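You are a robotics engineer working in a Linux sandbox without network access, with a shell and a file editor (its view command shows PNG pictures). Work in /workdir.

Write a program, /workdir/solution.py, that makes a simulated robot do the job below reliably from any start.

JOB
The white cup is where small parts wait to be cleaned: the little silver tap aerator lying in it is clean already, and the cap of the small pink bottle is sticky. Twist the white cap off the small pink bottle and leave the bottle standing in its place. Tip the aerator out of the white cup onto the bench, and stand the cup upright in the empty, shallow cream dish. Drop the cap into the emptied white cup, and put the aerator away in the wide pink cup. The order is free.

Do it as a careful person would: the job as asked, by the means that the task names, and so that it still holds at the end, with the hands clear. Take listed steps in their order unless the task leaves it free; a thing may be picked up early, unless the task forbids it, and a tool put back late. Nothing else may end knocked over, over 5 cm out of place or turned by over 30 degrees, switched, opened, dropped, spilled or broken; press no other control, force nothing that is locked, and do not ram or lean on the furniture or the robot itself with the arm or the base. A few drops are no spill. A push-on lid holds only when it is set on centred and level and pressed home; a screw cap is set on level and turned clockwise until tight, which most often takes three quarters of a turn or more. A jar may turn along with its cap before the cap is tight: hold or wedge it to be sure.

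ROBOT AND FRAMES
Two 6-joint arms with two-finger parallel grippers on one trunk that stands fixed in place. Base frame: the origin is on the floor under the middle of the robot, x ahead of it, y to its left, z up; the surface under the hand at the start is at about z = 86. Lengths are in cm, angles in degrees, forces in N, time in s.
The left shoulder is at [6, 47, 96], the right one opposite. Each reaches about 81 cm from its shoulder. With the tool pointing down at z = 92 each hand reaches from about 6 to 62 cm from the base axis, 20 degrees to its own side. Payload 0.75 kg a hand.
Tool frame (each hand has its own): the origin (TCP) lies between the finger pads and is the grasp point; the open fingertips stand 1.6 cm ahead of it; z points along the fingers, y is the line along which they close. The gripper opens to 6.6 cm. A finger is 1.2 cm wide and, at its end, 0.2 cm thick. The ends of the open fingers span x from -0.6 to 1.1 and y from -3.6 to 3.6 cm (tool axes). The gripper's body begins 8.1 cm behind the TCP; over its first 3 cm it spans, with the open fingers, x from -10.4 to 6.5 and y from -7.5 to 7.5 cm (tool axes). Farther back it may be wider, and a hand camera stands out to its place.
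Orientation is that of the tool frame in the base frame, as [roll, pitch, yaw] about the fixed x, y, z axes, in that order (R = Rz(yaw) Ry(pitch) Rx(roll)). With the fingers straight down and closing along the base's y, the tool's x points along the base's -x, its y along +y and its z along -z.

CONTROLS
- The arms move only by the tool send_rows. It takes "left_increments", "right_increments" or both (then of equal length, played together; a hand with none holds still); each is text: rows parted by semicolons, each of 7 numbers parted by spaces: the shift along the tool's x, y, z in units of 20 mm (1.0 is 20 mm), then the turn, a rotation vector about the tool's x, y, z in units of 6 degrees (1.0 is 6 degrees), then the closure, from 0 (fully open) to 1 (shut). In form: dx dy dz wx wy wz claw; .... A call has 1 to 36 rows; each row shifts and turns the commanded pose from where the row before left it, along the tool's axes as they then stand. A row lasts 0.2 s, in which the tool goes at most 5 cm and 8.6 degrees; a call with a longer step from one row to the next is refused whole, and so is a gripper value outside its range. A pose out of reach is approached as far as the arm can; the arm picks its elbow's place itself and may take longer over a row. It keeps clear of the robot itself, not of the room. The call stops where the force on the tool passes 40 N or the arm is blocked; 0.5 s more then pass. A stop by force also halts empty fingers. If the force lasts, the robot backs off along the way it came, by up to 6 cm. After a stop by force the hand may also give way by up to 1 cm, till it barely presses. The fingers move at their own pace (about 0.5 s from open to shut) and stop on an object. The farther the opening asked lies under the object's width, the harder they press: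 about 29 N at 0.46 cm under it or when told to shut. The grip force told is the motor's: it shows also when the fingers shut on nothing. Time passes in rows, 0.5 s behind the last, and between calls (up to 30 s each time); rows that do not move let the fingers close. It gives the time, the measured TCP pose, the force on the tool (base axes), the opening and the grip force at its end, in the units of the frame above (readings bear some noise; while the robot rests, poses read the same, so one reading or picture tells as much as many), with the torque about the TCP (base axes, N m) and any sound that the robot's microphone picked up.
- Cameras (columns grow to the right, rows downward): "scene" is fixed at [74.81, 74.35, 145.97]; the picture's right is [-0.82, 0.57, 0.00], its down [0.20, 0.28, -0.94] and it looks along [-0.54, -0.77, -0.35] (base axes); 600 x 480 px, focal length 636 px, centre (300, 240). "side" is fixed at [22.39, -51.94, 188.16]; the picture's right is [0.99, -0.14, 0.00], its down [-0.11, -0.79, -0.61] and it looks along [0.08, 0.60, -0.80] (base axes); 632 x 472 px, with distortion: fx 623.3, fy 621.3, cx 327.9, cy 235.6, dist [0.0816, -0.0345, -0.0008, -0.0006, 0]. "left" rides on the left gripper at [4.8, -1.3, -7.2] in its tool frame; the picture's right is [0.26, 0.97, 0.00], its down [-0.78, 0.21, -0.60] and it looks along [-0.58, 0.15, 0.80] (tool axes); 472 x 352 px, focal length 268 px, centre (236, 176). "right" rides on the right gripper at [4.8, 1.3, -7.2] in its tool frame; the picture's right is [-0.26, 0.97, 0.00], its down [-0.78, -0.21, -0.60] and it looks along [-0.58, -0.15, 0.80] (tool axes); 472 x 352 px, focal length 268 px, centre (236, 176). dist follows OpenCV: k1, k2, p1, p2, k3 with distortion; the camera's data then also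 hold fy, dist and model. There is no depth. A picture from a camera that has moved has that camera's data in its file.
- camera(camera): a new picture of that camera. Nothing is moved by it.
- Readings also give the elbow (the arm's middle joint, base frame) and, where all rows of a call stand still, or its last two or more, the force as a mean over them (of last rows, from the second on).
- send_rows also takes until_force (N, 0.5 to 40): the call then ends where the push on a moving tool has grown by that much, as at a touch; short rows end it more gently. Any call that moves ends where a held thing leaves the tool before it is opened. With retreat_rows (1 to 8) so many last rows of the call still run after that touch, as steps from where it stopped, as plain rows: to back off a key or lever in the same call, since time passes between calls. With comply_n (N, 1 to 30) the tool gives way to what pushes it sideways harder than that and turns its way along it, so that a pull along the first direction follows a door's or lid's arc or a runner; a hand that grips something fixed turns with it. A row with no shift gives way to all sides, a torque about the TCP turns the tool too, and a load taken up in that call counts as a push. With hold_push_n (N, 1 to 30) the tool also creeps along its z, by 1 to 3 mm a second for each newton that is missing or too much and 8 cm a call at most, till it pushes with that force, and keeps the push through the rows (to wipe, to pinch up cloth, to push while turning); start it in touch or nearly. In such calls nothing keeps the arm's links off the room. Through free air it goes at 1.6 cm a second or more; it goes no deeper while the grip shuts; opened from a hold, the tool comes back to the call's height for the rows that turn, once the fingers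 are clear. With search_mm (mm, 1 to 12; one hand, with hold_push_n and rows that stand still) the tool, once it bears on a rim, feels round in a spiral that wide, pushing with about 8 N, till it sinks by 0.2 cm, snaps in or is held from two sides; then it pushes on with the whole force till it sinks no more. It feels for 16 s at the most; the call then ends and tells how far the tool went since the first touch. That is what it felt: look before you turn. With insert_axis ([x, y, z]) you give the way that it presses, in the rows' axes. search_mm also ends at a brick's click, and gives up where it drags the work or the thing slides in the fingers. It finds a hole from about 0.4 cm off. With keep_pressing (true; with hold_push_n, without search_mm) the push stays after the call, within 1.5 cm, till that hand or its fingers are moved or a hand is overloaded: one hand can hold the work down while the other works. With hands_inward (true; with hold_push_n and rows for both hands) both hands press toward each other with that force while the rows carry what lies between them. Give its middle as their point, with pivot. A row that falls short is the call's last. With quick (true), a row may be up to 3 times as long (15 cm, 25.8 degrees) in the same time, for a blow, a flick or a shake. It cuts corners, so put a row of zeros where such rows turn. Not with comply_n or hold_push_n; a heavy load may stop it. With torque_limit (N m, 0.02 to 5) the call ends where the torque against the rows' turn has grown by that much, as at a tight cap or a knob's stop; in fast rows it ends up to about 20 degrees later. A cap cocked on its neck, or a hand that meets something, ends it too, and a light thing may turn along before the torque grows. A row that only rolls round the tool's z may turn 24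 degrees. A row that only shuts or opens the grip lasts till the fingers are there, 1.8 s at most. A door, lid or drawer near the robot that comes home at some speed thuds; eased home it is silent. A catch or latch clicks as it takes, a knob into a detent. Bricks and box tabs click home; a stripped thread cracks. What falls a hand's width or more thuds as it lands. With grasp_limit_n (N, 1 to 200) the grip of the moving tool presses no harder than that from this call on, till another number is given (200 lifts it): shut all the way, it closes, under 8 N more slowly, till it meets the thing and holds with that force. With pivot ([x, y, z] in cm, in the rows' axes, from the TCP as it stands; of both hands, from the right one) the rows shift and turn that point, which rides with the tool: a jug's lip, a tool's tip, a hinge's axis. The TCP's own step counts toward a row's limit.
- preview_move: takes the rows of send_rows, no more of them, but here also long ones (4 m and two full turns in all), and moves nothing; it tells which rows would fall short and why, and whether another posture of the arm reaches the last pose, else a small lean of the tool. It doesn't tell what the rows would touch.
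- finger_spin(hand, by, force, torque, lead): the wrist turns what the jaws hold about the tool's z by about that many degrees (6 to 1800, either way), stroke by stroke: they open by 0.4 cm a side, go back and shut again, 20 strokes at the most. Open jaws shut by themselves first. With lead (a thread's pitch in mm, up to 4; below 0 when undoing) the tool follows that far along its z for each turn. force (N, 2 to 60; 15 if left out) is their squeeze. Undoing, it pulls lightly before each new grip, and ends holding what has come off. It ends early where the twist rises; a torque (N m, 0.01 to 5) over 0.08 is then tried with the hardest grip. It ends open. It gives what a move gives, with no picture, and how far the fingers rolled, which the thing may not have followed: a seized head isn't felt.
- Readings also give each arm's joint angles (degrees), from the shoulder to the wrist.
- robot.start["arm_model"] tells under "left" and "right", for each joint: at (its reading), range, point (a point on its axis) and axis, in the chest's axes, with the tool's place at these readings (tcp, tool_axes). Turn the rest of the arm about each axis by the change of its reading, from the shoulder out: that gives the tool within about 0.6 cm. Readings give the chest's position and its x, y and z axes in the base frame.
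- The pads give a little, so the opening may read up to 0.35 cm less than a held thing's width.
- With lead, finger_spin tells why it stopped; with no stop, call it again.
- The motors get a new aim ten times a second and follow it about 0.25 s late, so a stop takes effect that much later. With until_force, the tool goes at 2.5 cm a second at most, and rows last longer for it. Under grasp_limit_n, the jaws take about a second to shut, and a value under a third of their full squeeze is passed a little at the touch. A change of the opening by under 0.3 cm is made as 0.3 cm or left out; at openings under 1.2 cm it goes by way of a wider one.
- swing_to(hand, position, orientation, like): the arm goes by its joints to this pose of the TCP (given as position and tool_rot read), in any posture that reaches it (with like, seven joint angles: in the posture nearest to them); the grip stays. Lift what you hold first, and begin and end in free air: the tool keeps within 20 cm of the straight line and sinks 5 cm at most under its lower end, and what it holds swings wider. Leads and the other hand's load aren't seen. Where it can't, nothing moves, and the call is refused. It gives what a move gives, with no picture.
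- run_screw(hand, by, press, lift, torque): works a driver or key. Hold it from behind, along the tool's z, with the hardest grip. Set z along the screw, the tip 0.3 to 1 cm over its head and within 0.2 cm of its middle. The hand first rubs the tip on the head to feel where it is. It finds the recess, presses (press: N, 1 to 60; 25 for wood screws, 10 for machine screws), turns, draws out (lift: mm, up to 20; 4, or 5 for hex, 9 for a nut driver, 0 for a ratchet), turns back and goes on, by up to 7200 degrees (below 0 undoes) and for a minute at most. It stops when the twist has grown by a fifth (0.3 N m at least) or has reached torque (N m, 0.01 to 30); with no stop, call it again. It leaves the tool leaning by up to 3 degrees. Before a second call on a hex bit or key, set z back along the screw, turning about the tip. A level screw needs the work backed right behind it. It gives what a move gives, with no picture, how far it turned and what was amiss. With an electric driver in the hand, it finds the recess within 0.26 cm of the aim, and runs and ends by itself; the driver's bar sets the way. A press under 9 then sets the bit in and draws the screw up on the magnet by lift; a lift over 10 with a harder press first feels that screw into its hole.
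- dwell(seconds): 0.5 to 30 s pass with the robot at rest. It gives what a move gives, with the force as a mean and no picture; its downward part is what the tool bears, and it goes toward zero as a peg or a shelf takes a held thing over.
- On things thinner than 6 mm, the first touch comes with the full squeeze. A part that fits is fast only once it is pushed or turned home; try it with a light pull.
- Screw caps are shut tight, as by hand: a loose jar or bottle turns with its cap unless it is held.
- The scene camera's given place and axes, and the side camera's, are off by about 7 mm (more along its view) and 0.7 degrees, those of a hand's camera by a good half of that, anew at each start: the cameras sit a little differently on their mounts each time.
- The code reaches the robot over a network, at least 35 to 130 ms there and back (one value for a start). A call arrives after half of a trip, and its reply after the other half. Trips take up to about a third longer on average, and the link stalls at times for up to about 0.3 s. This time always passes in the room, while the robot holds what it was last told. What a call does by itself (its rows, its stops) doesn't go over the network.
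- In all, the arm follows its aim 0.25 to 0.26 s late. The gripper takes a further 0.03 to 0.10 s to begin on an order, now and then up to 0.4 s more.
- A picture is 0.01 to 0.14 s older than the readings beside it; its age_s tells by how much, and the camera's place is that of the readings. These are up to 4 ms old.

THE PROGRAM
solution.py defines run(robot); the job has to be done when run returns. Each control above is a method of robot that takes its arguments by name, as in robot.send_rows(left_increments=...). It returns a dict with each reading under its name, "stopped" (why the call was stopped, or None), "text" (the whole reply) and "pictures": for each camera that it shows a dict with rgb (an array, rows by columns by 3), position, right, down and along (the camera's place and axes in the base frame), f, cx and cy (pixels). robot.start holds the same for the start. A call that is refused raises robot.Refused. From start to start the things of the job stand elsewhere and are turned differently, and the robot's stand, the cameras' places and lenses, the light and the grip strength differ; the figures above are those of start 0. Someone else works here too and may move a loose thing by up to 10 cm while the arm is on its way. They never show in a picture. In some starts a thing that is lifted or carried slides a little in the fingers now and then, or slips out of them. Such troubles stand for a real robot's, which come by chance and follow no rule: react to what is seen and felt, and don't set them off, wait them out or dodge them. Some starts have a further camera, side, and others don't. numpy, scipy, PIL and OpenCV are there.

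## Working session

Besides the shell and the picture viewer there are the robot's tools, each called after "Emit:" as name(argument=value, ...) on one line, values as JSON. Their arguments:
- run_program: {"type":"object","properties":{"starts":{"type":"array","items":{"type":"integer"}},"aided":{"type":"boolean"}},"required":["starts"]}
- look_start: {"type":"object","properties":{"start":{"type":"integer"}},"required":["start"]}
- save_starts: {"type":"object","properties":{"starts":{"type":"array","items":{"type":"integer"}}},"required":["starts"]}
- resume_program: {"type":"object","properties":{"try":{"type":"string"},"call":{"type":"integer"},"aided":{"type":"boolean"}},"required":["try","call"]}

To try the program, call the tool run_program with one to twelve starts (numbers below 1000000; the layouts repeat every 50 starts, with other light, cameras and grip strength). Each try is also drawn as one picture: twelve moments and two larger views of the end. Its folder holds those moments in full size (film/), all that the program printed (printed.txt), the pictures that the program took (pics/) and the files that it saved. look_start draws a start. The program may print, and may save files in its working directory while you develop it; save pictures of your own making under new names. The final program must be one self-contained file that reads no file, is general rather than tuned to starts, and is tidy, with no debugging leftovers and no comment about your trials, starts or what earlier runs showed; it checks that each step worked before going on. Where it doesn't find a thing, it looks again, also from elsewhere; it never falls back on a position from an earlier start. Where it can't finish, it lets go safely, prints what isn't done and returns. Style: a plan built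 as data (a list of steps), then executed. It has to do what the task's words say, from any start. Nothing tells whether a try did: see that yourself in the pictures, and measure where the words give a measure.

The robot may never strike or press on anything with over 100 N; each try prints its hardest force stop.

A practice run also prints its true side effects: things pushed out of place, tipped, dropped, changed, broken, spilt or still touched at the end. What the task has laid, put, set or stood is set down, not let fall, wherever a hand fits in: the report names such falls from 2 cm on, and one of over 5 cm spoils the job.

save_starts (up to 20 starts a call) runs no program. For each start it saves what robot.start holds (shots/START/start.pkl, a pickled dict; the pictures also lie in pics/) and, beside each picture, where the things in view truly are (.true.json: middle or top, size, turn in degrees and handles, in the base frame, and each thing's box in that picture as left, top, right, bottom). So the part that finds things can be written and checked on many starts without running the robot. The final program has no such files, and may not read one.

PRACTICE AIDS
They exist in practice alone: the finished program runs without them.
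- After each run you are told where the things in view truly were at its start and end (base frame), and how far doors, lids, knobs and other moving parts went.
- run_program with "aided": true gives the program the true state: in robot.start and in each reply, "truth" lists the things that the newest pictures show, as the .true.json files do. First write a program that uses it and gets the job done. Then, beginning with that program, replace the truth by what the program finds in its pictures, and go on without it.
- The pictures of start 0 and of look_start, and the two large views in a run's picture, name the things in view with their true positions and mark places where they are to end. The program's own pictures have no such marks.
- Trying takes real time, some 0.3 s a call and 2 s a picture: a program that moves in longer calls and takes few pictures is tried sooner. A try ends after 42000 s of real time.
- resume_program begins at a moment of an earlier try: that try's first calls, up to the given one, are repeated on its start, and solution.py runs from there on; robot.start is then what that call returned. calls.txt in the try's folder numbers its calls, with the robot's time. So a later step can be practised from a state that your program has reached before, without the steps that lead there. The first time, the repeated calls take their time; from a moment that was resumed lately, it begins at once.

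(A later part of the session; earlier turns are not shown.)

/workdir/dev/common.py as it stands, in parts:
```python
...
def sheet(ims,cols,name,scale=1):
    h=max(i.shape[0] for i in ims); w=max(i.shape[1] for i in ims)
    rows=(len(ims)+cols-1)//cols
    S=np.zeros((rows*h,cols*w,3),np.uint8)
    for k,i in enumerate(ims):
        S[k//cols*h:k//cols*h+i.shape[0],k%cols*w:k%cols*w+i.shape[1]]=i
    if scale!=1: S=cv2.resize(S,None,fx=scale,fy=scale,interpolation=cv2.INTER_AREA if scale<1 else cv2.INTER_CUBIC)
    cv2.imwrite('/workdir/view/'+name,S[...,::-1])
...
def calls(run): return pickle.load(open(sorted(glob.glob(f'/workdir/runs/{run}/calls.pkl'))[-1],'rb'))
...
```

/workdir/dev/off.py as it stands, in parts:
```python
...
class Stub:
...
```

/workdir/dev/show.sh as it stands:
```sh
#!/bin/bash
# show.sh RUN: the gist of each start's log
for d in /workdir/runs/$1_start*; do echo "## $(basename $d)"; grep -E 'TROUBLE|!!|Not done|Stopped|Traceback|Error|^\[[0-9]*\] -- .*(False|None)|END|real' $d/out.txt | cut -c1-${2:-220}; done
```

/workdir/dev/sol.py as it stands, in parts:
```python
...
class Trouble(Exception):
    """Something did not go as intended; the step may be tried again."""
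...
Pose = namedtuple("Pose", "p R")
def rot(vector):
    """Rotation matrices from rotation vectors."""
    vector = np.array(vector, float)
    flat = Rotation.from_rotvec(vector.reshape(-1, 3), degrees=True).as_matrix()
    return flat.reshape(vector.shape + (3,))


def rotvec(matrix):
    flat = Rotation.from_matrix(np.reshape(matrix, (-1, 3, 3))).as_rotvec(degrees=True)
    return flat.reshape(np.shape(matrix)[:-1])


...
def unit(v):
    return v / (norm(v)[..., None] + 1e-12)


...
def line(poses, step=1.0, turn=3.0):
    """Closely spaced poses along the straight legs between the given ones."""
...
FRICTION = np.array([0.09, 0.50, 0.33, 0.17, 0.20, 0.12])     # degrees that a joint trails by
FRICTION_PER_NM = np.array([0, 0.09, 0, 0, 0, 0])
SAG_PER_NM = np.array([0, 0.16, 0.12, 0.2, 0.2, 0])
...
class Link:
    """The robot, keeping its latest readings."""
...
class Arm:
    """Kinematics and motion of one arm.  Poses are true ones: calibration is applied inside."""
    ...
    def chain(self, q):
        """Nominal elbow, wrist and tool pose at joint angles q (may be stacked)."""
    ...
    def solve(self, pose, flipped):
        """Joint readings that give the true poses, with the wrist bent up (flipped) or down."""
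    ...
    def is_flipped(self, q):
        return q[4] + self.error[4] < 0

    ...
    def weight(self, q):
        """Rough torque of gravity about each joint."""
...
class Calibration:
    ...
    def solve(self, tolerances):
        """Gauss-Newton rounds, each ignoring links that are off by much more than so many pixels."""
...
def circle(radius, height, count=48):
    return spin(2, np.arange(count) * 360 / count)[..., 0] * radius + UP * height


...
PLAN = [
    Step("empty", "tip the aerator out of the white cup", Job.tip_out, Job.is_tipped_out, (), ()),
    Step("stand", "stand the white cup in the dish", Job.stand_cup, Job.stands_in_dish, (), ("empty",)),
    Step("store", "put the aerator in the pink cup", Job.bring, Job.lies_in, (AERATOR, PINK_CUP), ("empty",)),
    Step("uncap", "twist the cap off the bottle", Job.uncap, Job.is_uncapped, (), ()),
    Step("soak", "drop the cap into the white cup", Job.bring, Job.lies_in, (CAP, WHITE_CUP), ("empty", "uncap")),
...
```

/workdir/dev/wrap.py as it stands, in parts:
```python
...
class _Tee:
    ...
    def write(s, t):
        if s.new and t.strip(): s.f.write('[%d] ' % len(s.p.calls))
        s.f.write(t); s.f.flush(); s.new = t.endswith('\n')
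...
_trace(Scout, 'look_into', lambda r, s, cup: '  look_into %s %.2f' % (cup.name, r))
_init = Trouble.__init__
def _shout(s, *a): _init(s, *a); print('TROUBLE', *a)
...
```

Emit:
run_program(starts=[0,54,2,5,56,7], aided=true)

```text
start 0: the program ran to its end; ended at 524 s after 346 calls; force stops 0; side effects: none; picture: runs/011_start0/film.png
truly, at the start (base frame, cm): mini rose water bottle middle [35.0, 0.0, 90.0], turned -90.0 degrees; rinsing cup middle [25.5, -11.0, 89.5], turned -115.0 degrees; care bench front strip top [33.0, 12.0, 86.0], turned -90.0 degrees; trinket dish middle [50.9, -10.9, 86.8], turned 81.0 degrees; mini rose water bottle cap middle [35.0, 0.0, 93.7], turned -90.0 degrees; tap aerator middle [25.5, -11.0, 87.1], turned -115.0 degrees; mixing cup middle [33.1, 10.9, 89.0], turned 147.0 degrees; battery tester spring contact middle [30.1, -47.6, 89.0], slid to -0.0 (shut 0.0, open 0.3); battery tester test button middle [34.8, -53.0, 88.2], slid to -0.0 (shut 0.0, open 0.2); battery tester middle [33.2, -50.0, 87.8], turned -90.0 degrees; tablet crusher lever middle [53.0, -32.6, 94.8], turned to -70.0 degrees (shut -70.0, open 8.0); calcium tablet middle [51.0, -48.8, 86.7], turned -90.0 degrees; calcium tablet middle [51.0, -52.0, 86.7], turned -90.0 degrees; tablet dish middle [51.0, -52.0, 86.6], turned -90.0 degrees; calcium tablet middle [51.0, -55.2, 86.7], turned -90.0 degrees; saline pod middle [53.2, 46.3, 86.9], turned -3.0 degrees
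truly, at the end (base frame, cm): mini rose water bottle middle [35.0, 0.0, 90.0], turned -89.0 degrees; rinsing cup middle [50.4, -10.8, 89.9], turned 121.0 degrees; care bench front strip top [33.0, 12.0, 86.0], turned -90.0 degrees; trinket dish middle [50.9, -10.9, 86.8], turned 81.0 degrees; mini rose water bottle cap middle [50.9, -9.8, 87.5], turned -123.0 degrees; tap aerator middle [33.4, 11.1, 87.1], turned -109.0 degrees; mixing cup middle [33.1, 10.9, 89.0], turned 147.0 degrees; battery tester spring contact middle [30.1, -47.6, 89.0], slid to -0.0 (shut 0.0, open 0.3); battery tester test button middle [34.8, -53.0, 88.2], slid to -0.0 (shut 0.0, open 0.2); battery tester middle [33.2, -50.0, 87.8], turned -90.0 degrees; tablet crusher lever middle [53.0, -32.6, 94.8], turned to -70.0 degrees (shut -70.0, open 8.0); calcium tablet middle [51.0, -48.8, 86.7], turned -90.0 degrees; calcium tablet middle [51.0, -52.0, 86.7], turned -90.0 degrees; tablet dish middle [51.0, -52.0, 86.6], turned -90.0 degrees; calcium tablet middle [51.0, -55.2, 86.7], turned -90.0 degrees; saline pod middle [53.2, 46.3, 86.9], turned -3.0 degrees
truly, parts that move: battery tester spring contact slides from 0 (shut) to 3 (open) mm: -0 at the start, -0 to -0 on the way, -0 at the end; battery tester test button slides from 0 (shut) to 2 (open) mm: -0 at the start, -0 to -0 on the way, -0 at the end; tablet crusher lever turns from -70 (shut) to 8 (open) degrees: -70 at the start, -70 to -70 on the way, -70 at the end; electric toothbrush button slides from 0 (shut) to 2 (open) mm: -0 at the start, -0 to -0 on the way, -0 at the end; roller heater lid turns from 0 (shut) to 105 (open) degrees: -0 at the start, -0 to -0 on the way, -0 at the end; roller heater switch turns from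 -7 (shut) to 7 (open) degrees: -7 at the start, -7 to -7 on the way, -7 at the end; cordless water flosser dial turns from 0 (shut) to 120 (open) degrees: 0 at the start, 0 to 0 on the way, 0 at the end; battery charger switch turns from -7 (shut) to 7 (open) degrees: -7 at the start, -7 to -7 on the way, -7 at the end
[346] real 947 cpu 49

start 54: the program ran to its end; ended at 870 s after 642 calls; force stops 0; side effects: none; picture: runs/011_start54/film.png
truly, at the start (base frame, cm): mini rose water bottle middle [40.0, 0.0, 90.0], turned -90.0 degrees; rinsing cup middle [35.6, -9.5, 89.5], turned -83.0 degrees; care bench front strip top [38.0, 12.0, 86.0], turned -90.0 degrees; trinket dish middle [60.9, -10.3, 86.8], turned -51.0 degrees; mini rose water bottle cap middle [40.0, 0.0, 93.7], turned -90.0 degrees; tap aerator middle [35.6, -9.5, 87.1], turned -83.0 degrees; mixing cup middle [43.9, 12.6, 89.0], turned -71.0 degrees; battery tester test button middle [39.8, -53.0, 88.2], slid to -0.0 (shut 0.0, open 0.2); battery tester middle [38.2, -50.0, 87.8], turned -90.0 degrees; tablet crusher lever middle [58.0, -32.6, 94.8], turned to -70.0 degrees (shut -70.0, open 8.0); calcium tablet middle [56.0, -48.8, 86.7], turned -90.0 degrees; calcium tablet middle [56.0, -52.0, 86.7], turned -90.0 degrees; tablet dish middle [56.0, -52.0, 86.6], turned -90.0 degrees; calcium tablet middle [56.0, -55.2, 86.7], turned -90.0 degrees; saline pod middle [58.2, 46.3, 86.9], turned -3.0 degrees; saline pod middle [58.2, 49.9, 86.9], turned -1.0 degrees
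truly, at the end (base frame, cm): mini rose water bottle middle [39.9, -0.1, 90.0], turned -90.0 degrees; rinsing cup middle [61.2, -10.3, 89.9], turned -93.0 degrees; care bench front strip top [38.0, 12.0, 86.0], turned -90.0 degrees; trinket dish middle [60.9, -10.3, 86.8], turned -51.0 degrees; tap aerator middle [45.2, 11.9, 87.1], turned -18.0 degrees; mixing cup middle [44.0, 12.6, 89.0], turned -71.0 degrees; battery tester test button middle [39.8, -53.0, 88.2], slid to -0.0 (shut 0.0, open 0.2); battery tester middle [38.2, -50.0, 87.8], turned -90.0 degrees; tablet crusher lever middle [58.0, -32.6, 94.8], turned to -70.0 degrees (shut -70.0, open 8.0); calcium tablet middle [56.0, -48.8, 86.7], turned -90.0 degrees; calcium tablet middle [56.0, -52.0, 86.7], turned -90.0 degrees; saline pod middle [58.2, 46.3, 86.9], turned -3.0 degrees; saline pod middle [58.2, 49.9, 86.9], turned -1.0 degrees; saline pod middle [58.2, 42.7, 86.9], turned -1.0 degrees; tablet dish middle [56.0, -52.0, 86.6], turned -90.0 degrees; calcium tablet middle [56.0, -55.2, 86.7], turned -90.0 degrees
truly, parts that move: battery tester test button slides from 0 (shut) to 2 (open) mm: -0 at the start, -0 to -0 on the way, -0 at the end; tablet crusher lever turns from -70 (shut) to 8 (open) degrees: -70 at the start, -70 to -70 on the way, -70 at the end; electric toothbrush button slides from 0 (shut) to 2 (open) mm: -0 at the start, -0 to -0 on the way, -0 at the end; roller heater lid turns from 0 (shut) to 105 (open) degrees: -0 at the start, -0 to -0 on the way, -0 at the end; roller heater switch turns from -7 (shut) to 7 (open) degrees: -7 at the start, -7 to -7 on the way, -7 at the end; battery tester spring contact slides from 0 (shut) to 3 (open) mm: -0 at the start,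 -0 to -0 on the way, -0 at the end; cordless water flosser dial turns from 0 (shut) to 120 (open) degrees: 0 at the start, 0 to 0 on the way, 0 at the end; battery charger switch turns from -7 (shut) to 7 (open) degrees: -7 at the start, -7 to -7 on the way, -7 at the end
[642] real 1419 cpu 82

start 2: the program ran to its end; ended at 577 s after 385 calls; force stops 0; side effects: none; picture: runs/011_start2/film.png
truly, at the start (base frame, cm): mini rose water bottle middle [35.0, 0.0, 90.0], turned -90.0 degrees; rinsing cup middle [35.9, -7.5, 89.5], turned -111.0 degrees; care bench front strip top [33.0, 12.0, 86.0], turned -90.0 degrees; trinket dish middle [53.5, -13.2, 86.8], turned -173.0 degrees; mini rose water bottle cap middle [35.0, 0.0, 93.7], turned -90.0 degrees; mixing cup middle [34.2, 17.3, 89.0], turned -128.0 degrees; battery tester spring contact middle [30.1, -47.6, 89.0], slid to -0.0 (shut 0.0, open 0.3); battery tester test button middle [34.8, -53.0, 88.2], slid to -0.0 (shut 0.0, open 0.2); battery tester middle [33.2, -50.0, 87.8], turned -90.0 degrees; tablet crusher lever middle [53.0, -32.6, 94.8], turned to -70.0 degrees (shut -70.0, open 8.0); calcium tablet middle [51.0, -48.8, 86.7], turned -90.0 degrees; calcium tablet middle [51.0, -52.0, 86.7], turned -90.0 degrees; tablet dish middle [51.0, -52.0, 86.6], turned -90.0 degrees; saline pod middle [53.2, 46.3, 86.9], turned -3.0 degrees; calcium tablet middle [51.0, -55.2, 86.7], turned -90.0 degrees; saline pod middle [53.2, 49.9, 86.9], turned -1.0 degrees
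truly, at the end (base frame, cm): mini rose water bottle middle [35.2, 0.0, 90.0], turned -90.0 degrees; rinsing cup middle [53.7, -12.9, 89.9], turned -151.0 degrees; care bench front strip top [33.0, 12.0, 86.0], turned -90.0 degrees; trinket dish middle [53.5, -13.2, 86.8], turned -173.0 degrees; tap aerator middle [34.2, 17.3, 87.5], turned 0.0 degrees; mixing cup middle [34.2, 17.3, 89.0], turned -127.0 degrees; battery tester spring contact middle [30.1, -47.6, 89.0], slid to -0.0 (shut 0.0, open 0.3); battery tester test button middle [34.8, -53.0, 88.2], slid to -0.0 (shut 0.0, open 0.2); battery tester middle [33.2, -50.0, 87.8], turned -90.0 degrees; tablet crusher lever middle [53.0, -32.6, 94.8], turned to -70.0 degrees (shut -70.0, open 8.0); calcium tablet middle [51.0, -48.8, 86.7], turned -90.0 degrees; calcium tablet middle [51.0, -52.0, 86.7], turned -90.0 degrees; tablet dish middle [51.0, -52.0, 86.6], turned -90.0 degrees; calcium tablet middle [51.0, -55.2, 86.7], turned -90.0 degrees; saline pod middle [53.2, 46.3, 86.9], turned -3.0 degrees; saline pod middle [53.2, 49.9, 86.9], turned -1.0 degrees
truly, parts that move: battery tester spring contact slides from 0 (shut) to 3 (open) mm: -0 at the start, -0 to -0 on the way, -0 at the end; battery tester test button slides from 0 (shut) to 2 (open) mm: -0 at the start, -0 to -0 on the way, -0 at the end; tablet crusher lever turns from -70 (shut) to 8 (open) degrees: -70 at the start, -70 to -70 on the way, -70 at the end; electric toothbrush button slides from 0 (shut) to 2 (open) mm: -0 at the start, -0 to -0 on the way, -0 at the end; roller heater lid turns from 0 (shut) to 105 (open) degrees: -0 at the start, -0 to -0 on the way, -0 at the end; roller heater switch turns from -7 (shut) to 7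 (open) degrees: -7 at the start, -7 to -7 on the way, -7 at the end; cordless water flosser dial turns from 0 (shut) to 120 (open) degrees: 0 at the start, 0 to 0 on the way, 0 at the end; battery charger switch turns from -7 (shut) to 7 (open) degrees: -7 at the start, -7 to -7 on the way, -7 at the end
[385] real 1029 cpu 48

start 5: the program ran to its end; ended at 568 s after 361 calls; force stops 1, the hardest at 40 N; side effects: none; picture: runs/011_start5/film.png
truly, at the start (base frame, cm): mini rose water bottle middle [35.0, 0.0, 90.0], turned -90.0 degrees; rinsing cup middle [28.9, -17.7, 89.5], turned 132.0 degrees; care bench front strip top [33.0, 12.0, 86.0], turned -90.0 degrees; trinket dish middle [54.0, -11.0, 86.8], turned 11.0 degrees; mini rose water bottle cap middle [35.0, 0.0, 93.7], turned -90.0 degrees; mixing cup middle [36.0, 14.7, 89.0], turned 110.0 degrees; battery tester spring contact middle [30.1, -47.6, 89.0], slid to -0.0 (shut 0.0, open 0.3); battery tester test button middle [34.8, -53.0, 88.2], slid to -0.0 (shut 0.0, open 0.2); battery tester middle [33.2, -50.0, 87.8], turned -90.0 degrees; tablet crusher lever middle [53.0, -32.6, 94.8], turned to -70.0 degrees (shut -70.0, open 8.0); calcium tablet middle [51.0, -48.8, 86.7], turned -90.0 degrees; calcium tablet middle [51.0, -52.0, 86.7], turned -90.0 degrees; tablet dish middle [51.0, -52.0, 86.6], turned -90.0 degrees; saline pod middle [53.2, 46.3, 86.9], turned -3.0 degrees; calcium tablet middle [51.0, -55.2, 86.7], turned -90.0 degrees; saline pod middle [53.2, 49.9, 86.9], turned -1.0 degrees
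truly, at the end (base frame, cm): mini rose water bottle middle [34.8, -0.2, 90.0], turned -90.0 degrees; rinsing cup middle [53.9, -11.1, 89.9], turned 42.0 degrees; care bench front strip top [33.0, 12.0, 86.0], turned -90.0 degrees; trinket dish middle [54.0, -11.0, 86.8], turned 10.0 degrees; tap aerator middle [35.9, 14.6, 87.1], turned 144.0 degrees; mixing cup middle [36.0, 14.7, 89.0], turned 111.0 degrees; battery tester spring contact middle [30.1, -47.6, 89.0], slid to -0.0 (shut 0.0, open 0.3); battery tester test button middle [34.8, -53.0, 88.2], slid to -0.0 (shut 0.0, open 0.2); battery tester middle [33.2, -50.0, 87.8], turned -90.0 degrees; tablet crusher lever middle [53.0, -32.6, 94.8], turned to -70.0 degrees (shut -70.0, open 8.0); calcium tablet middle [51.0, -48.8, 86.7], turned -90.0 degrees; calcium tablet middle [51.0, -52.0, 86.7], turned -90.0 degrees; tablet dish middle [51.0, -52.0, 86.6], turned -90.0 degrees; calcium tablet middle [51.0, -55.2, 86.7], turned -90.0 degrees; saline pod middle [53.2, 46.3, 86.9], turned -3.0 degrees; saline pod middle [53.2, 49.9, 86.9], turned -1.0 degrees
truly, parts that move: battery tester spring contact slides from 0 (shut) to 3 (open) mm: -0 at the start, -0 to -0 on the way, -0 at the end; battery tester test button slides from 0 (shut) to 2 (open) mm: -0 at the start, -0 to -0 on the way, -0 at the end; tablet crusher lever turns from -70 (shut) to 8 (open) degrees: -70 at the start, -70 to -70 on the way, -70 at the end; electric toothbrush button slides from 0 (shut) to 2 (open) mm: -0 at the start, -0 to -0 on the way, -0 at the end; roller heater lid turns from 0 (shut) to 105 (open) degrees: -0 at the start, -0 to -0 on the way, -0 at the end; roller heater switch turns from -7 (shut) to 7 (open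) degrees: -7 at the start, -7 to -7 on the way, -7 at the end; cordless water flosser dial turns from 0 (shut) to 120 (open) degrees: 0 at the start, 0 to 0 on the way, 0 at the end; battery charger switch turns from -7 (shut) to 7 (open) degrees: -7 at the start, -7 to -7 on the way, -7 at the end
[361] real 1028 cpu 46

start 56: the program ran to its end; ended at 514 s after 344 calls; force stops 0; side effects: none; picture: runs/011_start56/film.png
truly, at the start (base frame, cm): mini rose water bottle middle [40.0, -10.0, 90.0], turned -90.0 degrees; rinsing cup middle [42.5, -22.1, 89.5], turned -138.0 degrees; care bench front strip top [38.0, 2.0, 86.0], turned -90.0 degrees; trinket dish middle [60.3, -20.2, 86.8], turned -131.0 degrees; mini rose water bottle cap middle [40.0, -10.0, 93.7], turned -90.0 degrees; tap aerator middle [42.5, -22.1, 87.1], turned -138.0 degrees; mixing cup middle [40.0, 15.9, 89.0], turned -58.0 degrees; battery tester spring contact middle [35.1, -57.6, 89.0], slid to -0.0 (shut 0.0, open 0.3); battery tester middle [38.2, -60.0, 87.8], turned -90.0 degrees; battery tester test button middle [39.8, -63.0, 88.2], slid to -0.0 (shut 0.0, open 0.2); tablet crusher lever middle [58.0, -42.6, 94.8], turned to -70.0 degrees (shut -70.0, open 8.0); saline pod middle [58.2, 43.5, 86.9], turned -4.0 degrees; tablet crusher middle [58.0, -46.0, 87.6], turned 0.0 degrees; calcium tablet middle [56.0, -58.8, 86.7], turned -90.0 degrees; saline pod middle [58.2, 39.9, 86.9], turned -1.0 degrees; saline pod middle [58.2, 36.3, 86.9], turned -3.0 degrees
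truly, at the end (base frame, cm): mini rose water bottle middle [40.0, -9.8, 90.0], turned -92.0 degrees; rinsing cup middle [60.3, -20.4, 89.9], turned 169.0 degrees; care bench front strip top [38.0, 2.0, 86.0], turned -90.0 degrees; trinket dish middle [60.3, -20.2, 86.8], turned -131.0 degrees; mini rose water bottle cap middle [60.8, -19.7, 87.5], turned 117.0 degrees; tap aerator middle [38.4, 16.5, 87.5], turned -107.0 degrees; mixing cup middle [40.0, 15.9, 89.0], turned -58.0 degrees; battery tester spring contact middle [35.1, -57.6, 89.0], slid to -0.0 (shut 0.0, open 0.3); battery tester middle [38.2, -60.0, 87.8], turned -90.0 degrees; battery tester test button middle [39.8, -63.0, 88.2], slid to -0.0 (shut 0.0, open 0.2); tablet crusher lever middle [58.0, -42.6, 94.8], turned to -70.0 degrees (shut -70.0, open 8.0); saline pod middle [58.2, 43.5, 86.9], turned -4.0 degrees; tablet crusher middle [58.0, -46.0, 87.6], turned 0.0 degrees; calcium tablet middle [56.0, -58.8, 86.7], turned -90.0 degrees; saline pod middle [58.2, 39.9, 86.9], turned -1.0 degrees; calcium tablet middle [56.0, -62.0, 86.7], turned -90.0 degrees
truly, parts that move: battery tester spring contact slides from 0 (shut) to 3 (open) mm: -0 at the start, -0 to -0 on the way, -0 at the end; battery tester test button slides from 0 (shut) to 2 (open) mm: -0 at the start, -0 to -0 on the way, -0 at the end; tablet crusher lever turns from -70 (shut) to 8 (open) degrees: -70 at the start, -70 to -70 on the way, -70 at the end; roller heater switch turns from -7 (shut) to 7 (open) degrees: -7 at the start, -7 to -7 on the way, -7 at the end; electric toothbrush button slides from 0 (shut) to 2 (open) mm: -0 at the start, -0 to -0 on the way, -0 at the end; cordless water flosser dial turns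 from 0 (shut) to 120 (open) degrees: 0 at the start, 0 to 0 on the way, 0 at the end; battery charger switch turns from -7 (shut) to 7 (open) degrees: -7 at the start, -7 to -7 on the way, -7 at the end; batteries drawer slides from 0 (shut) to 370 (open) mm: 0 at the start, 0 to 0 on the way, 0 at the end
[344] real 893 cpu 46

start 7: the program ran to its end; ended at 556 s after 346 calls; force stops 0; side effects: none; picture: runs/011_start7/film.png
truly, at the start (base frame, cm): mini rose water bottle middle [40.0, -5.0, 90.0], turned -90.0 degrees; rinsing cup middle [46.3, -14.1, 89.5], turned 173.0 degrees; care bench front strip top [38.0, 7.0, 86.0], turned -90.0 degrees; trinket dish middle [60.2, -16.0, 86.8], turned -19.0 degrees; mini rose water bottle cap middle [40.0, -5.0, 93.7], turned -90.0 degrees; tap aerator middle [46.3, -14.1, 87.1], turned 173.0 degrees; mixing cup middle [39.8, 24.8, 89.0], turned 60.0 degrees; battery tester spring contact middle [35.1, -52.6, 89.0], slid to -0.0 (shut 0.0, open 0.3); battery tester middle [38.2, -55.0, 87.8], turned -90.0 degrees; battery tester test button middle [39.8, -58.0, 88.2], slid to -0.0 (shut 0.0, open 0.2); tablet crusher lever middle [58.0, -37.6, 94.8], turned to -70.0 degrees (shut -70.0, open 8.0); calcium tablet middle [56.0, -53.8, 86.7], turned -90.0 degrees; saline pod middle [58.2, 44.9, 86.9], turned -1.0 degrees; saline pod middle [58.2, 48.5, 86.9], turned -4.0 degrees; calcium tablet middle [56.0, -57.0, 86.7], turned -90.0 degrees; saline pod middle [58.2, 41.3, 86.9], turned -3.0 degrees
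truly, at the end (base frame, cm): mini rose water bottle middle [40.0, -5.1, 90.0], turned -90.0 degrees; rinsing cup middle [60.4, -15.7, 89.9], turned 143.0 degrees; care bench front strip top [38.0, 7.0, 86.0], turned -90.0 degrees; trinket dish middle [60.2, -16.0, 86.8], turned -19.0 degrees; mini rose water bottle cap middle [61.0, -15.8, 87.5], turned -109.0 degrees; tap aerator middle [39.9, 24.8, 87.1], turned -6.0 degrees; mixing cup middle [39.8, 24.8, 89.0], turned 60.0 degrees; battery tester spring contact middle [35.1, -52.6, 89.0], slid to -0.0 (shut 0.0, open 0.3); battery tester middle [38.2, -55.0, 87.8], turned -90.0 degrees; battery tester test button middle [39.8, -58.0, 88.2], slid to -0.0 (shut 0.0, open 0.2); tablet crusher lever middle [58.0, -37.6, 94.8], turned to -70.0 degrees (shut -70.0, open 8.0); calcium tablet middle [56.0, -53.8, 86.7], turned -90.0 degrees; saline pod middle [58.2, 44.9, 86.9], turned -1.0 degrees; saline pod middle [58.2, 48.5, 86.9], turned -4.0 degrees; calcium tablet middle [56.0, -57.0, 86.7], turned -90.0 degrees; saline pod middle [58.2, 41.3, 86.9], turned -3.0 degrees
truly, parts that move: battery tester spring contact slides from 0 (shut) to 3 (open) mm: -0 at the start, -0 to -0 on the way, -0 at the end; battery tester test button slides from 0 (shut) to 2 (open) mm: -0 at the start, -0 to -0 on the way, -0 at the end; tablet crusher lever turns from -70 (shut) to 8 (open) degrees: -70 at the start, -70 to -70 on the way, -70 at the end; electric toothbrush button slides from 0 (shut) to 2 (open) mm: -0 at the start, -0 to -0 on the way, -0 at the end; roller heater switch turns from -7 (shut) to 7 (open) degrees: -7 at the start, -7 to -7 on the way, -7 at the end; roller heater lid turns from 0 (shut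) to 105 (open) degrees: -0 at the start, -0 to -0 on the way, -0 at the end; cordless water flosser dial turns from 0 (shut) to 120 (open) degrees: 0 at the start, 0 to 0 on the way, 0 at the end; batteries drawer slides from 0 (shut) to 370 (open) mm: 0 at the start, 0 to 0 on the way, 0 at the end
[346] real 953 cpu 45
```

```bash
cd /workdir/dev; ./show.sh 011 260; grep -h "look_into" ../runs/011_*/out.txt | awk '{print $3,$5}' | sort | tr '\n' ';'
```

```text
## 011_start0
[346] END white cup [50.4, -10.8, 89.9] yaw 121.0 tilt 0 @346; cap [50.9, -9.8, 87.5] yaw -123.0 tilt 0 @346; aerator [33.4, 11.1, 87.1] yaw -109.0 tilt 0 @346;
[346] real 947 cpu 49
## 011_start2
[385] END white cup [53.7, -12.9, 89.9] yaw -151.0 tilt 0 @385; cap [54.7, -12.6, 87.5] yaw 18.0 tilt 0 @385; aerator [34.2, 17.3, 87.5] yaw 0.0 tilt 90 @385;
[385] real 1029 cpu 48
## 011_start5
[277] !! send_rows stopped in row 1 (right hand): the force on the tool passed its limit at 40 N (the readings are from after the stop); the commanded pose is now the measured one None None | clock: 462.0 left_position: [33.31, -0.73, 91.14] left_tool_rot: [17
[361] END white cup [53.9, -11.1, 89.9] yaw 42.0 tilt 0 @361; cap [54.5, -10.9, 87.5] yaw 103.0 tilt 0 @361; aerator [35.9, 14.6, 87.1] yaw 144.0 tilt 0 @361;
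[361] real 1028 cpu 46
## 011_start54
[380] TROUBLE no hand can look into the white cup
[395] TROUBLE the left hand has no room to pick up the cap
[402] TROUBLE no hand can look into the white cup
[413] TROUBLE the left hand has no room to pick up the cap
[420] TROUBLE no hand can look into the white cup
[424] TROUBLE the left hand has no room to pick up the cap
[427] TROUBLE no hand can look into the white cup
[453] TROUBLE the left hand has no room to pick up the cap
[459] TROUBLE no hand can look into the white cup
[463] TROUBLE the left hand has no room to pick up the cap
[466] TROUBLE no hand can look into the white cup
[476] TROUBLE the left hand has no room to pick up the cap
[482] TROUBLE no hand can look into the white cup
[499] TROUBLE the left hand has no room to pick up the cap
[509] TROUBLE no hand can look into the white cup
[541] TROUBLE the left hand has no room to pick up the cap
[551] TROUBLE no hand can look into the white cup
[574] TROUBLE the left hand has no room to pick up the cap
[583] TROUBLE no hand can look into the white cup
[607] TROUBLE the left hand has no room to pick up the cap
[616] TROUBLE no hand can look into the white cup
[620] TROUBLE the left hand has no room to pick up the cap
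[623] TROUBLE no hand can look into the white cup
[642] Not done: drop the cap into the white cup.
[642] END white cup [61.2, -10.3, 89.9] yaw -93.0 tilt 0 @642; cap [61.5, -10.0, 87.5] yaw -86.0 tilt 0 @489; aerator [45.2, 11.9, 87.1] yaw -18.0 tilt 180 @642;
[642] real 1419 cpu 82
## 011_start56
[344] END white cup [60.3, -20.4, 89.9] yaw 169.0 tilt 0 @344; cap [60.8, -19.7, 87.5] yaw 117.0 tilt 0 @344; aerator [38.4, 16.5, 87.5] yaw -107.0 tilt 90 @344;
[344] real 893 cpu 46
## 011_start7
[346] END white cup [60.4, -15.7, 89.9] yaw 143.0 tilt 0 @346; cap [61.0, -15.8, 87.5] yaw -109.0 tilt 0 @346; aerator [39.9, 24.8, 87.1] yaw -6.0 tilt 0 @346;
[346] real 953 cpu 45
pink 10.23;pink 10.34;pink 10.98;pink 11.40;pink 11.76;pink 12.01;pink 8.47;pink 8.55;pink 8.79;pink 9.09;pink 9.27;pink 9.28;pink 9.55;pink 9.91;white 5.15;white 5.35;white 5.60;white 6.01;white 6.42;white 6.61;white 6.65;white 6.85;white 8.35;white 8.57;
```

```bash
cd /workdir/dev; sed -n '/== uncap/,/is_uncapped/p' ../runs/011_start5/out.txt | cut -c1-170; python3 - <<'EOF'
from common import *
st,cs=calls('011_start5')
for k in range(262,292):
    n,kw,r=cs[k-1]
    if 'right_position' in r: print(k,''.join(x[0] for x in kw if 'incr' in x),[v.count(';')+1 for x,v in kw.items() if 'incr' in x],np.round(r['right_position'],2),r['right_finger_gap'],r['right_grasp_force'],r['right_ft_force'],r['left_ft_force'],np.round(r['right_joint angles'][5]))
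EOF
grep -h "locate cap" ../runs/011_start54/out.txt | cut -c1-120 | head -8
```

```text
262 r [2] [35.01 -0.13 94.97] 2.05 25.5 [-11.2, -17.0, 0.1] [-0.1, 0.5, 0.2] 93.0
263 r [2] [ 3.503e+01 -3.000e-02  9.491e+01] 2.05 25.6 [15.0, 25.3, 7.3] [0.3, -1.4, 0.0] 92.0
264 r [1] [ 3.502e+01 -4.000e-02  9.491e+01] 3.16 0.1 [10.4, 17.4, 2.6] [0.8, -0.3, -0.7] 92.0
265 r [15] [34.78 -0.51 94.99] 3.16 0.0 [2.2, 2.8, -6.5] [1.5, 0.0, 0.0] 90.0
266 r [1] [34.7  -0.43 95.46] 3.16 0.0 [-1.8, -4.7, -7.4] [0.6, -0.5, -0.1] 91.0
267 r [1] [34.75 -0.4  95.18] 3.16 0.1 [0.4, 0.4, 5.7] [0.4, -0.1, 0.5] 91.0
268 r [1] [34.69 -0.42 94.85] 3.16 0.1 [8.6, 13.1, 3.6] [0.3, -0.3, 0.2] 91.0
269 r [1] [34.7  -0.41 94.63] 2.05 25.7 [12.8, 20.6, 5.4] [0.0, -0.2, 0.5] 90.0
270 r [18] [ 3.508e+01 -1.000e-02  9.473e+01] 2.05 25.9 [-10.1, -15.7, -0.3] [0.3, 0.4, -0.5] 93.0
271 r [2] [ 3.507e+01 -4.000e-02  9.476e+01] 2.05 25.5 [-15.6, -26.1, -3.4] [0.2, -0.1, 0.2] 94.0
272 r [2] [ 3.507e+01 -2.000e-02  9.471e+01] 2.05 25.5 [15.4, 24.5, 8.1] [-0.4, -0.7, 0.4] 92.0
273 r [1] [ 3.507e+01 -3.000e-02  9.472e+01] 3.16 0.0 [1.5, 3.8, -3.0] [-0.4, -0.1, -0.9] 92.0
274 r [15] [34.72 -0.41 94.74] 3.16 0.1 [7.4, 11.9, -1.7] [-0.4, -0.2, -0.6] 90.0
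275 r [1] [34.69 -0.42 95.09] 3.16 0.0 [-2.6, -3.9, -7.6] [0.6, 0.7, -0.3] 91.0
276 r [1] [34.66 -0.48 94.49] 3.16 0.1 [9.5, 14.6, 2.0] [-0.1, -0.7, -0.4] 90.0
277 r [1] [34.63 -0.5  94.58] 2.24 26.1 [-2.6, -3.9, -2.6] [1.3, -1.9, 0.6] 90.0
278 r [19] [ 3.539e+01 -1.000e-02  9.626e+01] 2.05 25.9 [-14.5, -23.4, -7.9] [0.0, 0.2, 1.5] 93.0
279 r [2] [ 3.536e+01 -1.000e-02  9.689e+01] 2.05 25.9 [-15.0, -24.0, -7.2] [0.2, -0.4, -0.3] 94.0
280 r [2] [3.538e+01 5.000e-02 9.746e+01] 2.05 26.2 [-15.2, -23.7, -7.5] [-1.0, 0.4, 0.4] 96.0
281 r [4] [ 35.23  -0.18 100.43] 2.05 26.4 [-16.0, -24.7, -9.4] [-0.5, 0.2, 1.3] 103.0
282 l [1] [ 35.23  -0.18 100.44] 2.05 25.7 [-13.2, -24.1, -9.5] [3.1, -10.0, -10.6] 103.0
283 l [1] [ 35.23  -0.18 100.44] 2.05 26.1 [-14.3, -22.6, -8.9] [3.6, -8.8, -8.4] 103.0
284 l [7] [ 35.24  -0.16 100.45] 2.05 26.5 [-12.0, -19.8, -7.4] [5.1, -12.5, -8.7] 103.0
285 l [1] [ 35.24  -0.16 100.45] 2.05 26.1 [-11.3, -18.4, -6.1] [5.6, -12.9, -8.4] 103.0
286  [] [ 35.24  -0.16 100.45] 2.05 25.9 [-9.6, -17.2, -5.3] [5.0, -12.1, -8.4] 103.0
290 l [11] [ 35.25  -0.14 100.42] 2.05 25.9 [-7.9, -13.1, -4.8] [-3.3, -2.8, -4.1] 103.0
291  [] [ 35.25  -0.14 100.41] 2.05 26.4 [-7.7, -11.5, -2.9] [-3.8, -3.2, -6.2] 103.0
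[389]   locate cap 2 views [ 68.1  -15.25  87.1 ] [0.62] err [ 6.23 -4.6  -0.4 ] tilt 0 @378
[395]   locate cap 5 views [ 67.45 -15.66  87.1 ] [0.76] err [ 5.58 -5.01 -0.4 ] tilt 0 @378
[406]   locate cap 3 views [ 81.35 -24.85  86.  ] [0.66] err [ 19.85 -14.85  -0.75] tilt 0 @378
[413]   locate cap 7 views [ 67.28 -15.7   87.1 ] [0.76] err [ 5.41 -5.05 -0.4 ] tilt 0 @378
[424]   locate cap 3 views [ 78.71 -25.11  87.1 ] [0.74] err [ 17.94 -14.92  -0.4 ] tilt 0 @378
[447]   locate cap 3 views [ 81.31 -24.87  86.  ] [0.67] err [ 19.81 -14.87  -0.75] tilt 0 @378
[453]   locate cap 7 views [ 78.64 -25.18  87.1 ] [0.58] err [ 17.87 -14.99  -0.4 ] tilt 0 @453
[463]   locate cap 3 views [ 78.77 -25.25  87.1 ] [0.73] err [ 18.   -15.06  -0.4 ] tilt 0 @463
```

```bash
cd /workdir/dev; python3 - <<'EOF'
s=open('wrap.py').read()
s=s.replace("_init = Trouble.__init__","PLAN[:] = [s._replace(action=getattr(Job, s.action.__name__), check=getattr(Job, s.check.__name__)) for s in PLAN]\n_init = Trouble.__init__",1)
open('wrap.py','w').write(s)
EOF
cat > t23.py <<'EOF'
# commanded joints rebuilt from the rows, against the measured ones
from off import *
def track(run,name):
    st,cs=calls(run); arm=Arm(Link(Stub(st)),name); cmd=arm.read_pose; out={}
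    for k,(n,kw,r) in enumerate(cs,1):
        if 'left_position' not in r: continue
        arm.robot.reading=r; rows=0
        if n=='swing_to' and kw['hand']==name: cmd=Pose(np.array(kw['position']),Rotation.from_euler('xyz',kw['orientation'],degrees=True).as_matrix()); rows=-1
        if name+'_increments' in kw:
            for row in kw[name+'_increments'].split(';'):
                v=np.array(row.split(),float); cmd=Pose(cmd.p+cmd.R@v[:3]*2,cmd.R@rot(v[3:6]*6)); rows+=1
            if r['stopped']: cmd=arm.read_pose
        out[k]=(rows,arm.solve(cmd,arm.is_flipped(arm.q)),arm.q,arm.weight(arm.q),r['clock'],cmd,arm.read_pose)
    return out
if __name__=='__main__':
    T=track(sys.argv[1],sys.argv[2]); last=None
    for k,(rows,qc,q,w,t,c,p) in T.items():
        if int(sys.argv[3])<=k<=int(sys.argv[4]) and last is not None: print(k,rows,'dcmd',(qc-last[0])[:3],'dq',(q-last[1])[:3],'cmd-q',(qc-q)[:3],'w',w[1:3],'z %.2f'%p.p[2])
        last=qc,q
EOF
python3 t23.py 011_start5 right 254 282
```

```text
254 1 dcmd [ 0.06  2.64 -0.08] dq [ 0.   0.6 -0.1] cmd-q [ 0.15  0.03 -1.48] w [8.82 3.52] z 94.67
255 1 dcmd [ 0.06 -2.81  0.  ] dq [ 0.1 -0.1  0. ] cmd-q [ 0.11 -2.67 -1.48] w [8.82 3.52] z 94.77
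256 1 dcmd [-0.02 -0.22  0.  ] dq [ 0.  -0.6  0. ] cmd-q [ 0.09 -2.29 -1.48] w [8.78 3.53] z 95.30
257 1 dcmd [-0.02  2.85  0.  ] dq [0.  0.5 0. ] cmd-q [ 0.06  0.06 -1.48] w [8.81 3.52] z 94.86
258 1 dcmd [-0.02 -1.99  0.  ] dq [0.  0.  0.1] cmd-q [ 0.04 -1.93 -1.58] w [8.82 3.52] z 94.78
259 1 dcmd [-0.06  0.56  0.09] dq [0. 0. 0.] cmd-q [-0.02 -1.37 -1.49] w [8.81 3.52] z 94.80
260 1 dcmd [0. 0. 0.] dq [0. 0. 0.] cmd-q [-0.02 -1.37 -1.49] w [8.81 3.52] z 94.82
261 18 dcmd [-0.18  3.17 -3.92] dq [-0.1  1.5 -3. ] cmd-q [-0.1   0.29 -2.41] w [8.91 3.51] z 94.91
262 2 dcmd [ 0.    0.14 -1.4 ] dq [ 0.   0.4 -0.8] cmd-q [-0.1   0.03 -3.01] w [8.93 3.51] z 94.97
263 2 dcmd [ 0.   -1.62  2.06] dq [-0.1 -0.4  0.8] cmd-q [ 0.   -1.19 -1.75] w [8.91 3.52] z 94.91
264 1 dcmd [0. 0. 0.] dq [0.  0.  0.1] cmd-q [ 0.   -1.19 -1.85] w [8.91 3.52] z 94.91
265 15 dcmd [ 0.24 -2.98  3.59] dq [ 0.  -2.1  3.7] cmd-q [ 0.24 -2.07 -1.96] w [8.78 3.52] z 94.99
266 1 dcmd [-0.    0.07 -0.57] dq [ 0.1  0.  -0.9] cmd-q [ 0.14 -2.   -1.64] w [8.78 3.52] z 95.46
267 1 dcmd [ 0.06  2.87 -0.36] dq [0.1 0.3 0. ] cmd-q [ 0.09  0.57 -1.99] w [8.8  3.52] z 95.18
268 1 dcmd [-0.06 -1.29  0.33] dq [0.  0.2 0.2] cmd-q [ 0.03 -0.92 -1.86] w [8.81 3.52] z 94.85
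269 1 dcmd [0. 0. 0.] dq [0.  0.  0.4] cmd-q [ 0.03 -0.92 -2.26] w [8.81 3.52] z 94.63
270 18 dcmd [-0.18  3.18 -3.94] dq [-0.2  2.1 -4. ] cmd-q [ 0.06  0.15 -2.2 ] w [8.94 3.51] z 94.73
271 2 dcmd [ 0.    0.14 -1.41] dq [ 0.   0.4 -0.9] cmd-q [ 0.06 -0.1  -2.71] w [8.96 3.51] z 94.76
272 2 dcmd [ 0.   -1.7   2.07] dq [ 0.  -0.6  1.3] cmd-q [ 0.06 -1.2  -1.94] w [8.93 3.52] z 94.71
273 1 dcmd [0. 0. 0.] dq [ 0.  -0.1  0.1] cmd-q [ 0.06 -1.1  -2.04] w [8.92 3.52] z 94.72
274 15 dcmd [ 0.24 -2.91  3.61] dq [ 0.2 -1.9  3.5] cmd-q [ 0.09 -2.11 -1.94] w [8.8  3.52] z 94.74
275 1 dcmd [-0.    0.07 -0.58] dq [ 0.   0.  -0.6] cmd-q [ 0.09 -2.04 -1.92] w [8.8  3.52] z 95.09
276 1 dcmd [-0.06  1.22  0.1 ] dq [ 0.  -0.1  1.2] cmd-q [ 0.04 -0.71 -3.02] w [8.79 3.52] z 94.49
277 1 dcmd [-0.04  0.73  2.88] dq [ 0.   0.  -0.1] cmd-q [-0.    0.02 -0.04] w [8.79 3.52] z 94.58
278 19 dcmd [-0.2   1.9  -5.74] dq [-0.3  1.  -5.1] cmd-q [ 0.09  0.92 -0.68] w [8.87 3.53] z 96.26
279 2 dcmd [ 0.    0.15 -1.42] dq [ 0.   0.3 -1.8] cmd-q [ 0.09  0.77 -0.31] w [8.88 3.52] z 96.89
280 2 dcmd [ 0.    0.21 -1.54] dq [ 0.   0.5 -2. ] cmd-q [0.09 0.48 0.16] w [8.9  3.51] z 97.46
281 4 dcmd [  0.     2.44 -10.38] dq [ 0.   1.4 -8.2] cmd-q [ 0.09  1.52 -2.02] w [8.91 3.42] z 100.43
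282 0 dcmd [0. 0. 0.] dq [ 0.   0.  -0.2] cmd-q [ 0.09  1.52 -1.82] w [8.91 3.42] z 100.44
```

```bash
cd /workdir/dev; cat > t24.py <<'EOF'
from t23 import *
import matplotlib
EOF
cat > t24.py <<'EOF'
from t23 import *
ims=[]
for run in sys.argv[1:]:
  for name in ('left','right'):
    T=track(run,name); im=np.full((150,450,3),255,np.uint8)
    for y in (-2,-1,0,1,2): cv2.line(im,(0,75-25*y),(450,75-25*y),(200,200,200) if y else (0,0,0),1)
    last=None
    for k,(rows,qc,q,w,t,c,p) in T.items():
        if rows and last is not None:
            dq=q-last; way=np.sign(dq)*(np.abs(dq)>.25)
            res=qc-q+SAG_PER_NM*w-way*(FRICTION+FRICTION_PER_NM*np.abs(w))
            for j,col in ((1,(255,0,0)),(2,(0,0,255)),(4,(0,170,0))):
                if way[j]: cv2.circle(im,(int(k*1.15),int(75-25*res[j])),2,col,-1 if way[j]>0 else 1)
        last=q
    cv2.putText(im,run+' '+name,(2,12),0,.4,(0,0,0)); ims.append(im)
sheet(ims,2,'a.png')
EOF
python3 t24.py 011_start5 011_start0 011_start2 011_start56 011_start7
```

```text
(no output)
```

View /workdir/view/a.png

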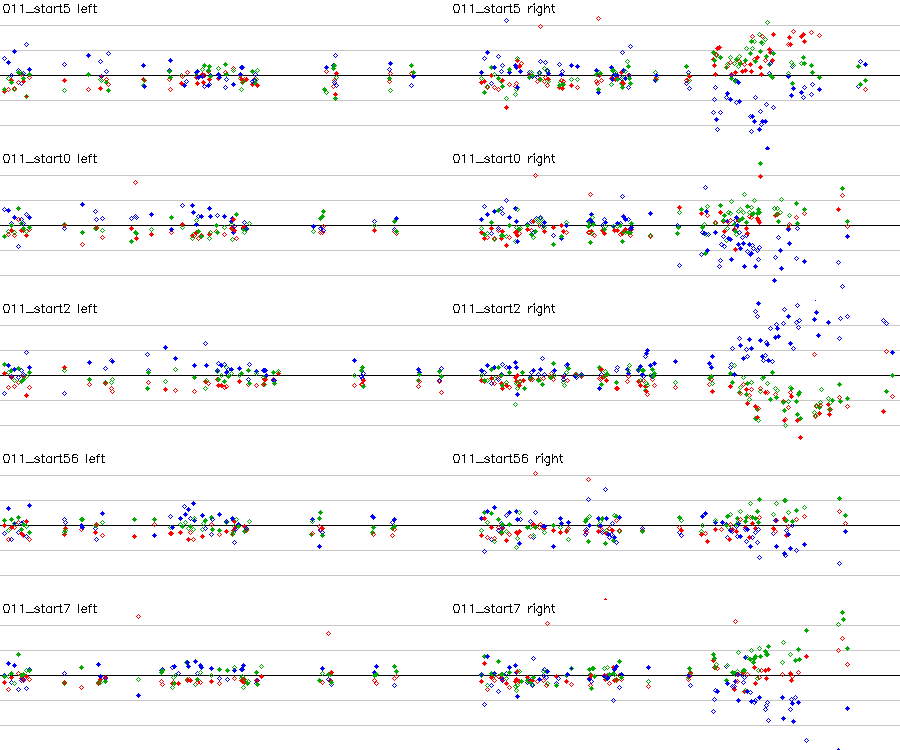

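```bash
cd /workdir/dev; cat > t25.py <<'EOF'
from t23 import *
run,name=sys.argv[1:3]; T=track(run,name); st,cs=calls(run); arm=Arm(Link(Stub(st)),name); last=None
for k,(rows,qc,q,w,t,c,p) in T.items():
    if last is not None and int(sys.argv[3])<=k<=int(sys.argv[4]) and (rows>5 or rows<0):
        dq=q-last; way=np.sign(dq)*(np.abs(dq)>.25)
        m=arm.chain(q-SAG_PER_NM*w+way*(FRICTION+FRICTION_PER_NM*np.abs(w)))[2]
        e,wr,tool=arm.chain(q); rad=unit(wr-arm.shoulder); d=c.p-m.p
        print(k,rows,'cmd-model',d,'radial %.2f'%(d@rad),'rot',rotvec(c.R@m.R.T),'bend %.0f'%(q[2]+arm.rise[0]-arm.rise[1]),'rounding %.2f'%((p.p-tool.p)@rad),'gap',cs[k-1][2][name+'_finger_gap'])
    last=q
EOF
python3 t25.py 011_start2 right 200 385 | cut -c1-150; python3 -c "
from common import *
print(calls('011_start2')[1][269][2]['text'][:900])"
```

```text
226 19 cmd-model [ 0.04 -0.36  0.01] radial -0.19 rot [ 0.22 -0.13 -0.58] bend 77 rounding -0.03 gap 6.6
227 19 cmd-model [-0.1  -0.09 -0.07] radial -0.11 rot [ 0.2   0.07 -0.08] bend 80 rounding 0.01 gap 6.6
228 15 cmd-model [-0.33  0.    0.21] radial -0.15 rot [ 0.35  0.04 -0.12] bend 82 rounding -0.01 gap 6.6
244 11 cmd-model [-0.17 -0.04  0.29] radial -0.00 rot [ 0.04 -0.13 -0.1 ] bend 22 rounding 0.02 gap 6.6
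258 18 cmd-model [-0.14  0.05  0.01] radial -0.02 rot [ 0.26 -0.22  0.52] bend 28 rounding -0.01 gap 2.08
262 15 cmd-model [-0.34 -0.05 -0.02] radial -0.21 rot [-0.15  0.06 -0.29] bend 32 rounding -0.02 gap 3.17
266 18 cmd-model [-0.25 -0.01 -0.12] radial -0.17 rot [ 0.29 -0.36  0.42] bend 26 rounding 0.01 gap 2.08
270 15 cmd-model [-0.44  0.04 -0.2 ] radial -0.25 rot [-0.11  0.13  0.22] bend 32 rounding 0.01 gap 3.17
279 18 cmd-model [-0.28 -0.06 -0.02] radial -0.19 rot [-0.01 -0.22  0.39] bend 27 rounding 0.01 gap 2.08
283 15 cmd-model [-0.46 -0.05 -0.04] radial -0.29 rot [-0.19  0.04 -0.1 ] bend 32 rounding 0.02 gap 3.17
290 18 cmd-model [-0.32 -0.06 -0.03] radial -0.22 rot [ 0.06 -0.11  0.32] bend 27 rounding -0.00 gap 2.08
294 15 cmd-model [-0.55 -0.09  0.  ] radial -0.35 rot [-0.07 -0.13  0.11] bend 31 rounding 0.03 gap 3.17
302 18 cmd-model [-0.48  0.01  0.33] radial -0.13 rot [ 0.52 -0.37  0.48] bend 26 rounding 0.05 gap 2.08
317 18 cmd-model [-0.11  0.04 -2.04] radial -0.84 rot [-0.71  1.33 -0.25] bend 36 rounding -0.00 gap 2.08
329 9 cmd-model [-0.42 -0.11  0.03] radial -0.38 rot [-0.16 -0.18 -0.05] bend 40 rounding -0.01 gap 2.08
339 7 cmd-model [-0.48  0.02  0.02] radial -0.33 rot [-0.05  0.2   0.07] bend 38 rounding -0.02 gap 1.98
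346 27 cmd-model [-0.49 -0.07 -0.15] radial -0.43 rot [-0.08  0.2   0.56] bend 37 rounding 0.01 gap 6.6
380 7 cmd-model [-0.05  0.27 -2.01] radial -0.92 rot [-1.61  1.55 -0.04] bend 28 rounding 0.01 gap 6.6
385 30 cmd-model [-0.46 -0.07 -0.09] radial -0.31 rot [ 0.    0.01 -0.39] bend 80 rounding 0.02 gap 6.6
clock: 439.0
left_position: [34.92, 0.72, 91.31]
left_tool_rot: [-161.4, 77.7, 165.1]
left_ft_force: [-0.1, 0.8, -1.1]
left_wrist_torque: [-0.04, 0.0, 0.13]
left_finger_gap: 2.73
left_grasp_force: 25.6
left_joint angles: [70.2, 28.8, 0.0, 114.6, 48.6, -50.7, -23.3]
left_elbow: [12.6, 28.51, 119.41]
right_position: [35.33, -0.83, 95.44]
right_tool_rot: [179.8, 1.1, 87.2]
right_ft_force: [-1.6, -4.4, -6.5]
right_wrist_torque: [0.33, -0.09, 0.03]
right_finger_gap: 3.17
right_grasp_force: 0.0
right_joint angles: [57.8, 43.7, 0.0, 42.8, -0.7, 94.3, 150.5]
right_elbow: [19.29, -25.78, 113.59]
right joints allow a turn about the tool's z of: [20.0, -320.0]
chest position: [0.0, -0.0, 95.99]
chest axes: [[1.0, 0.0, 0.0], [0.0, 1.0, 0.0], [0.0, 0.0, 1.0]]
```

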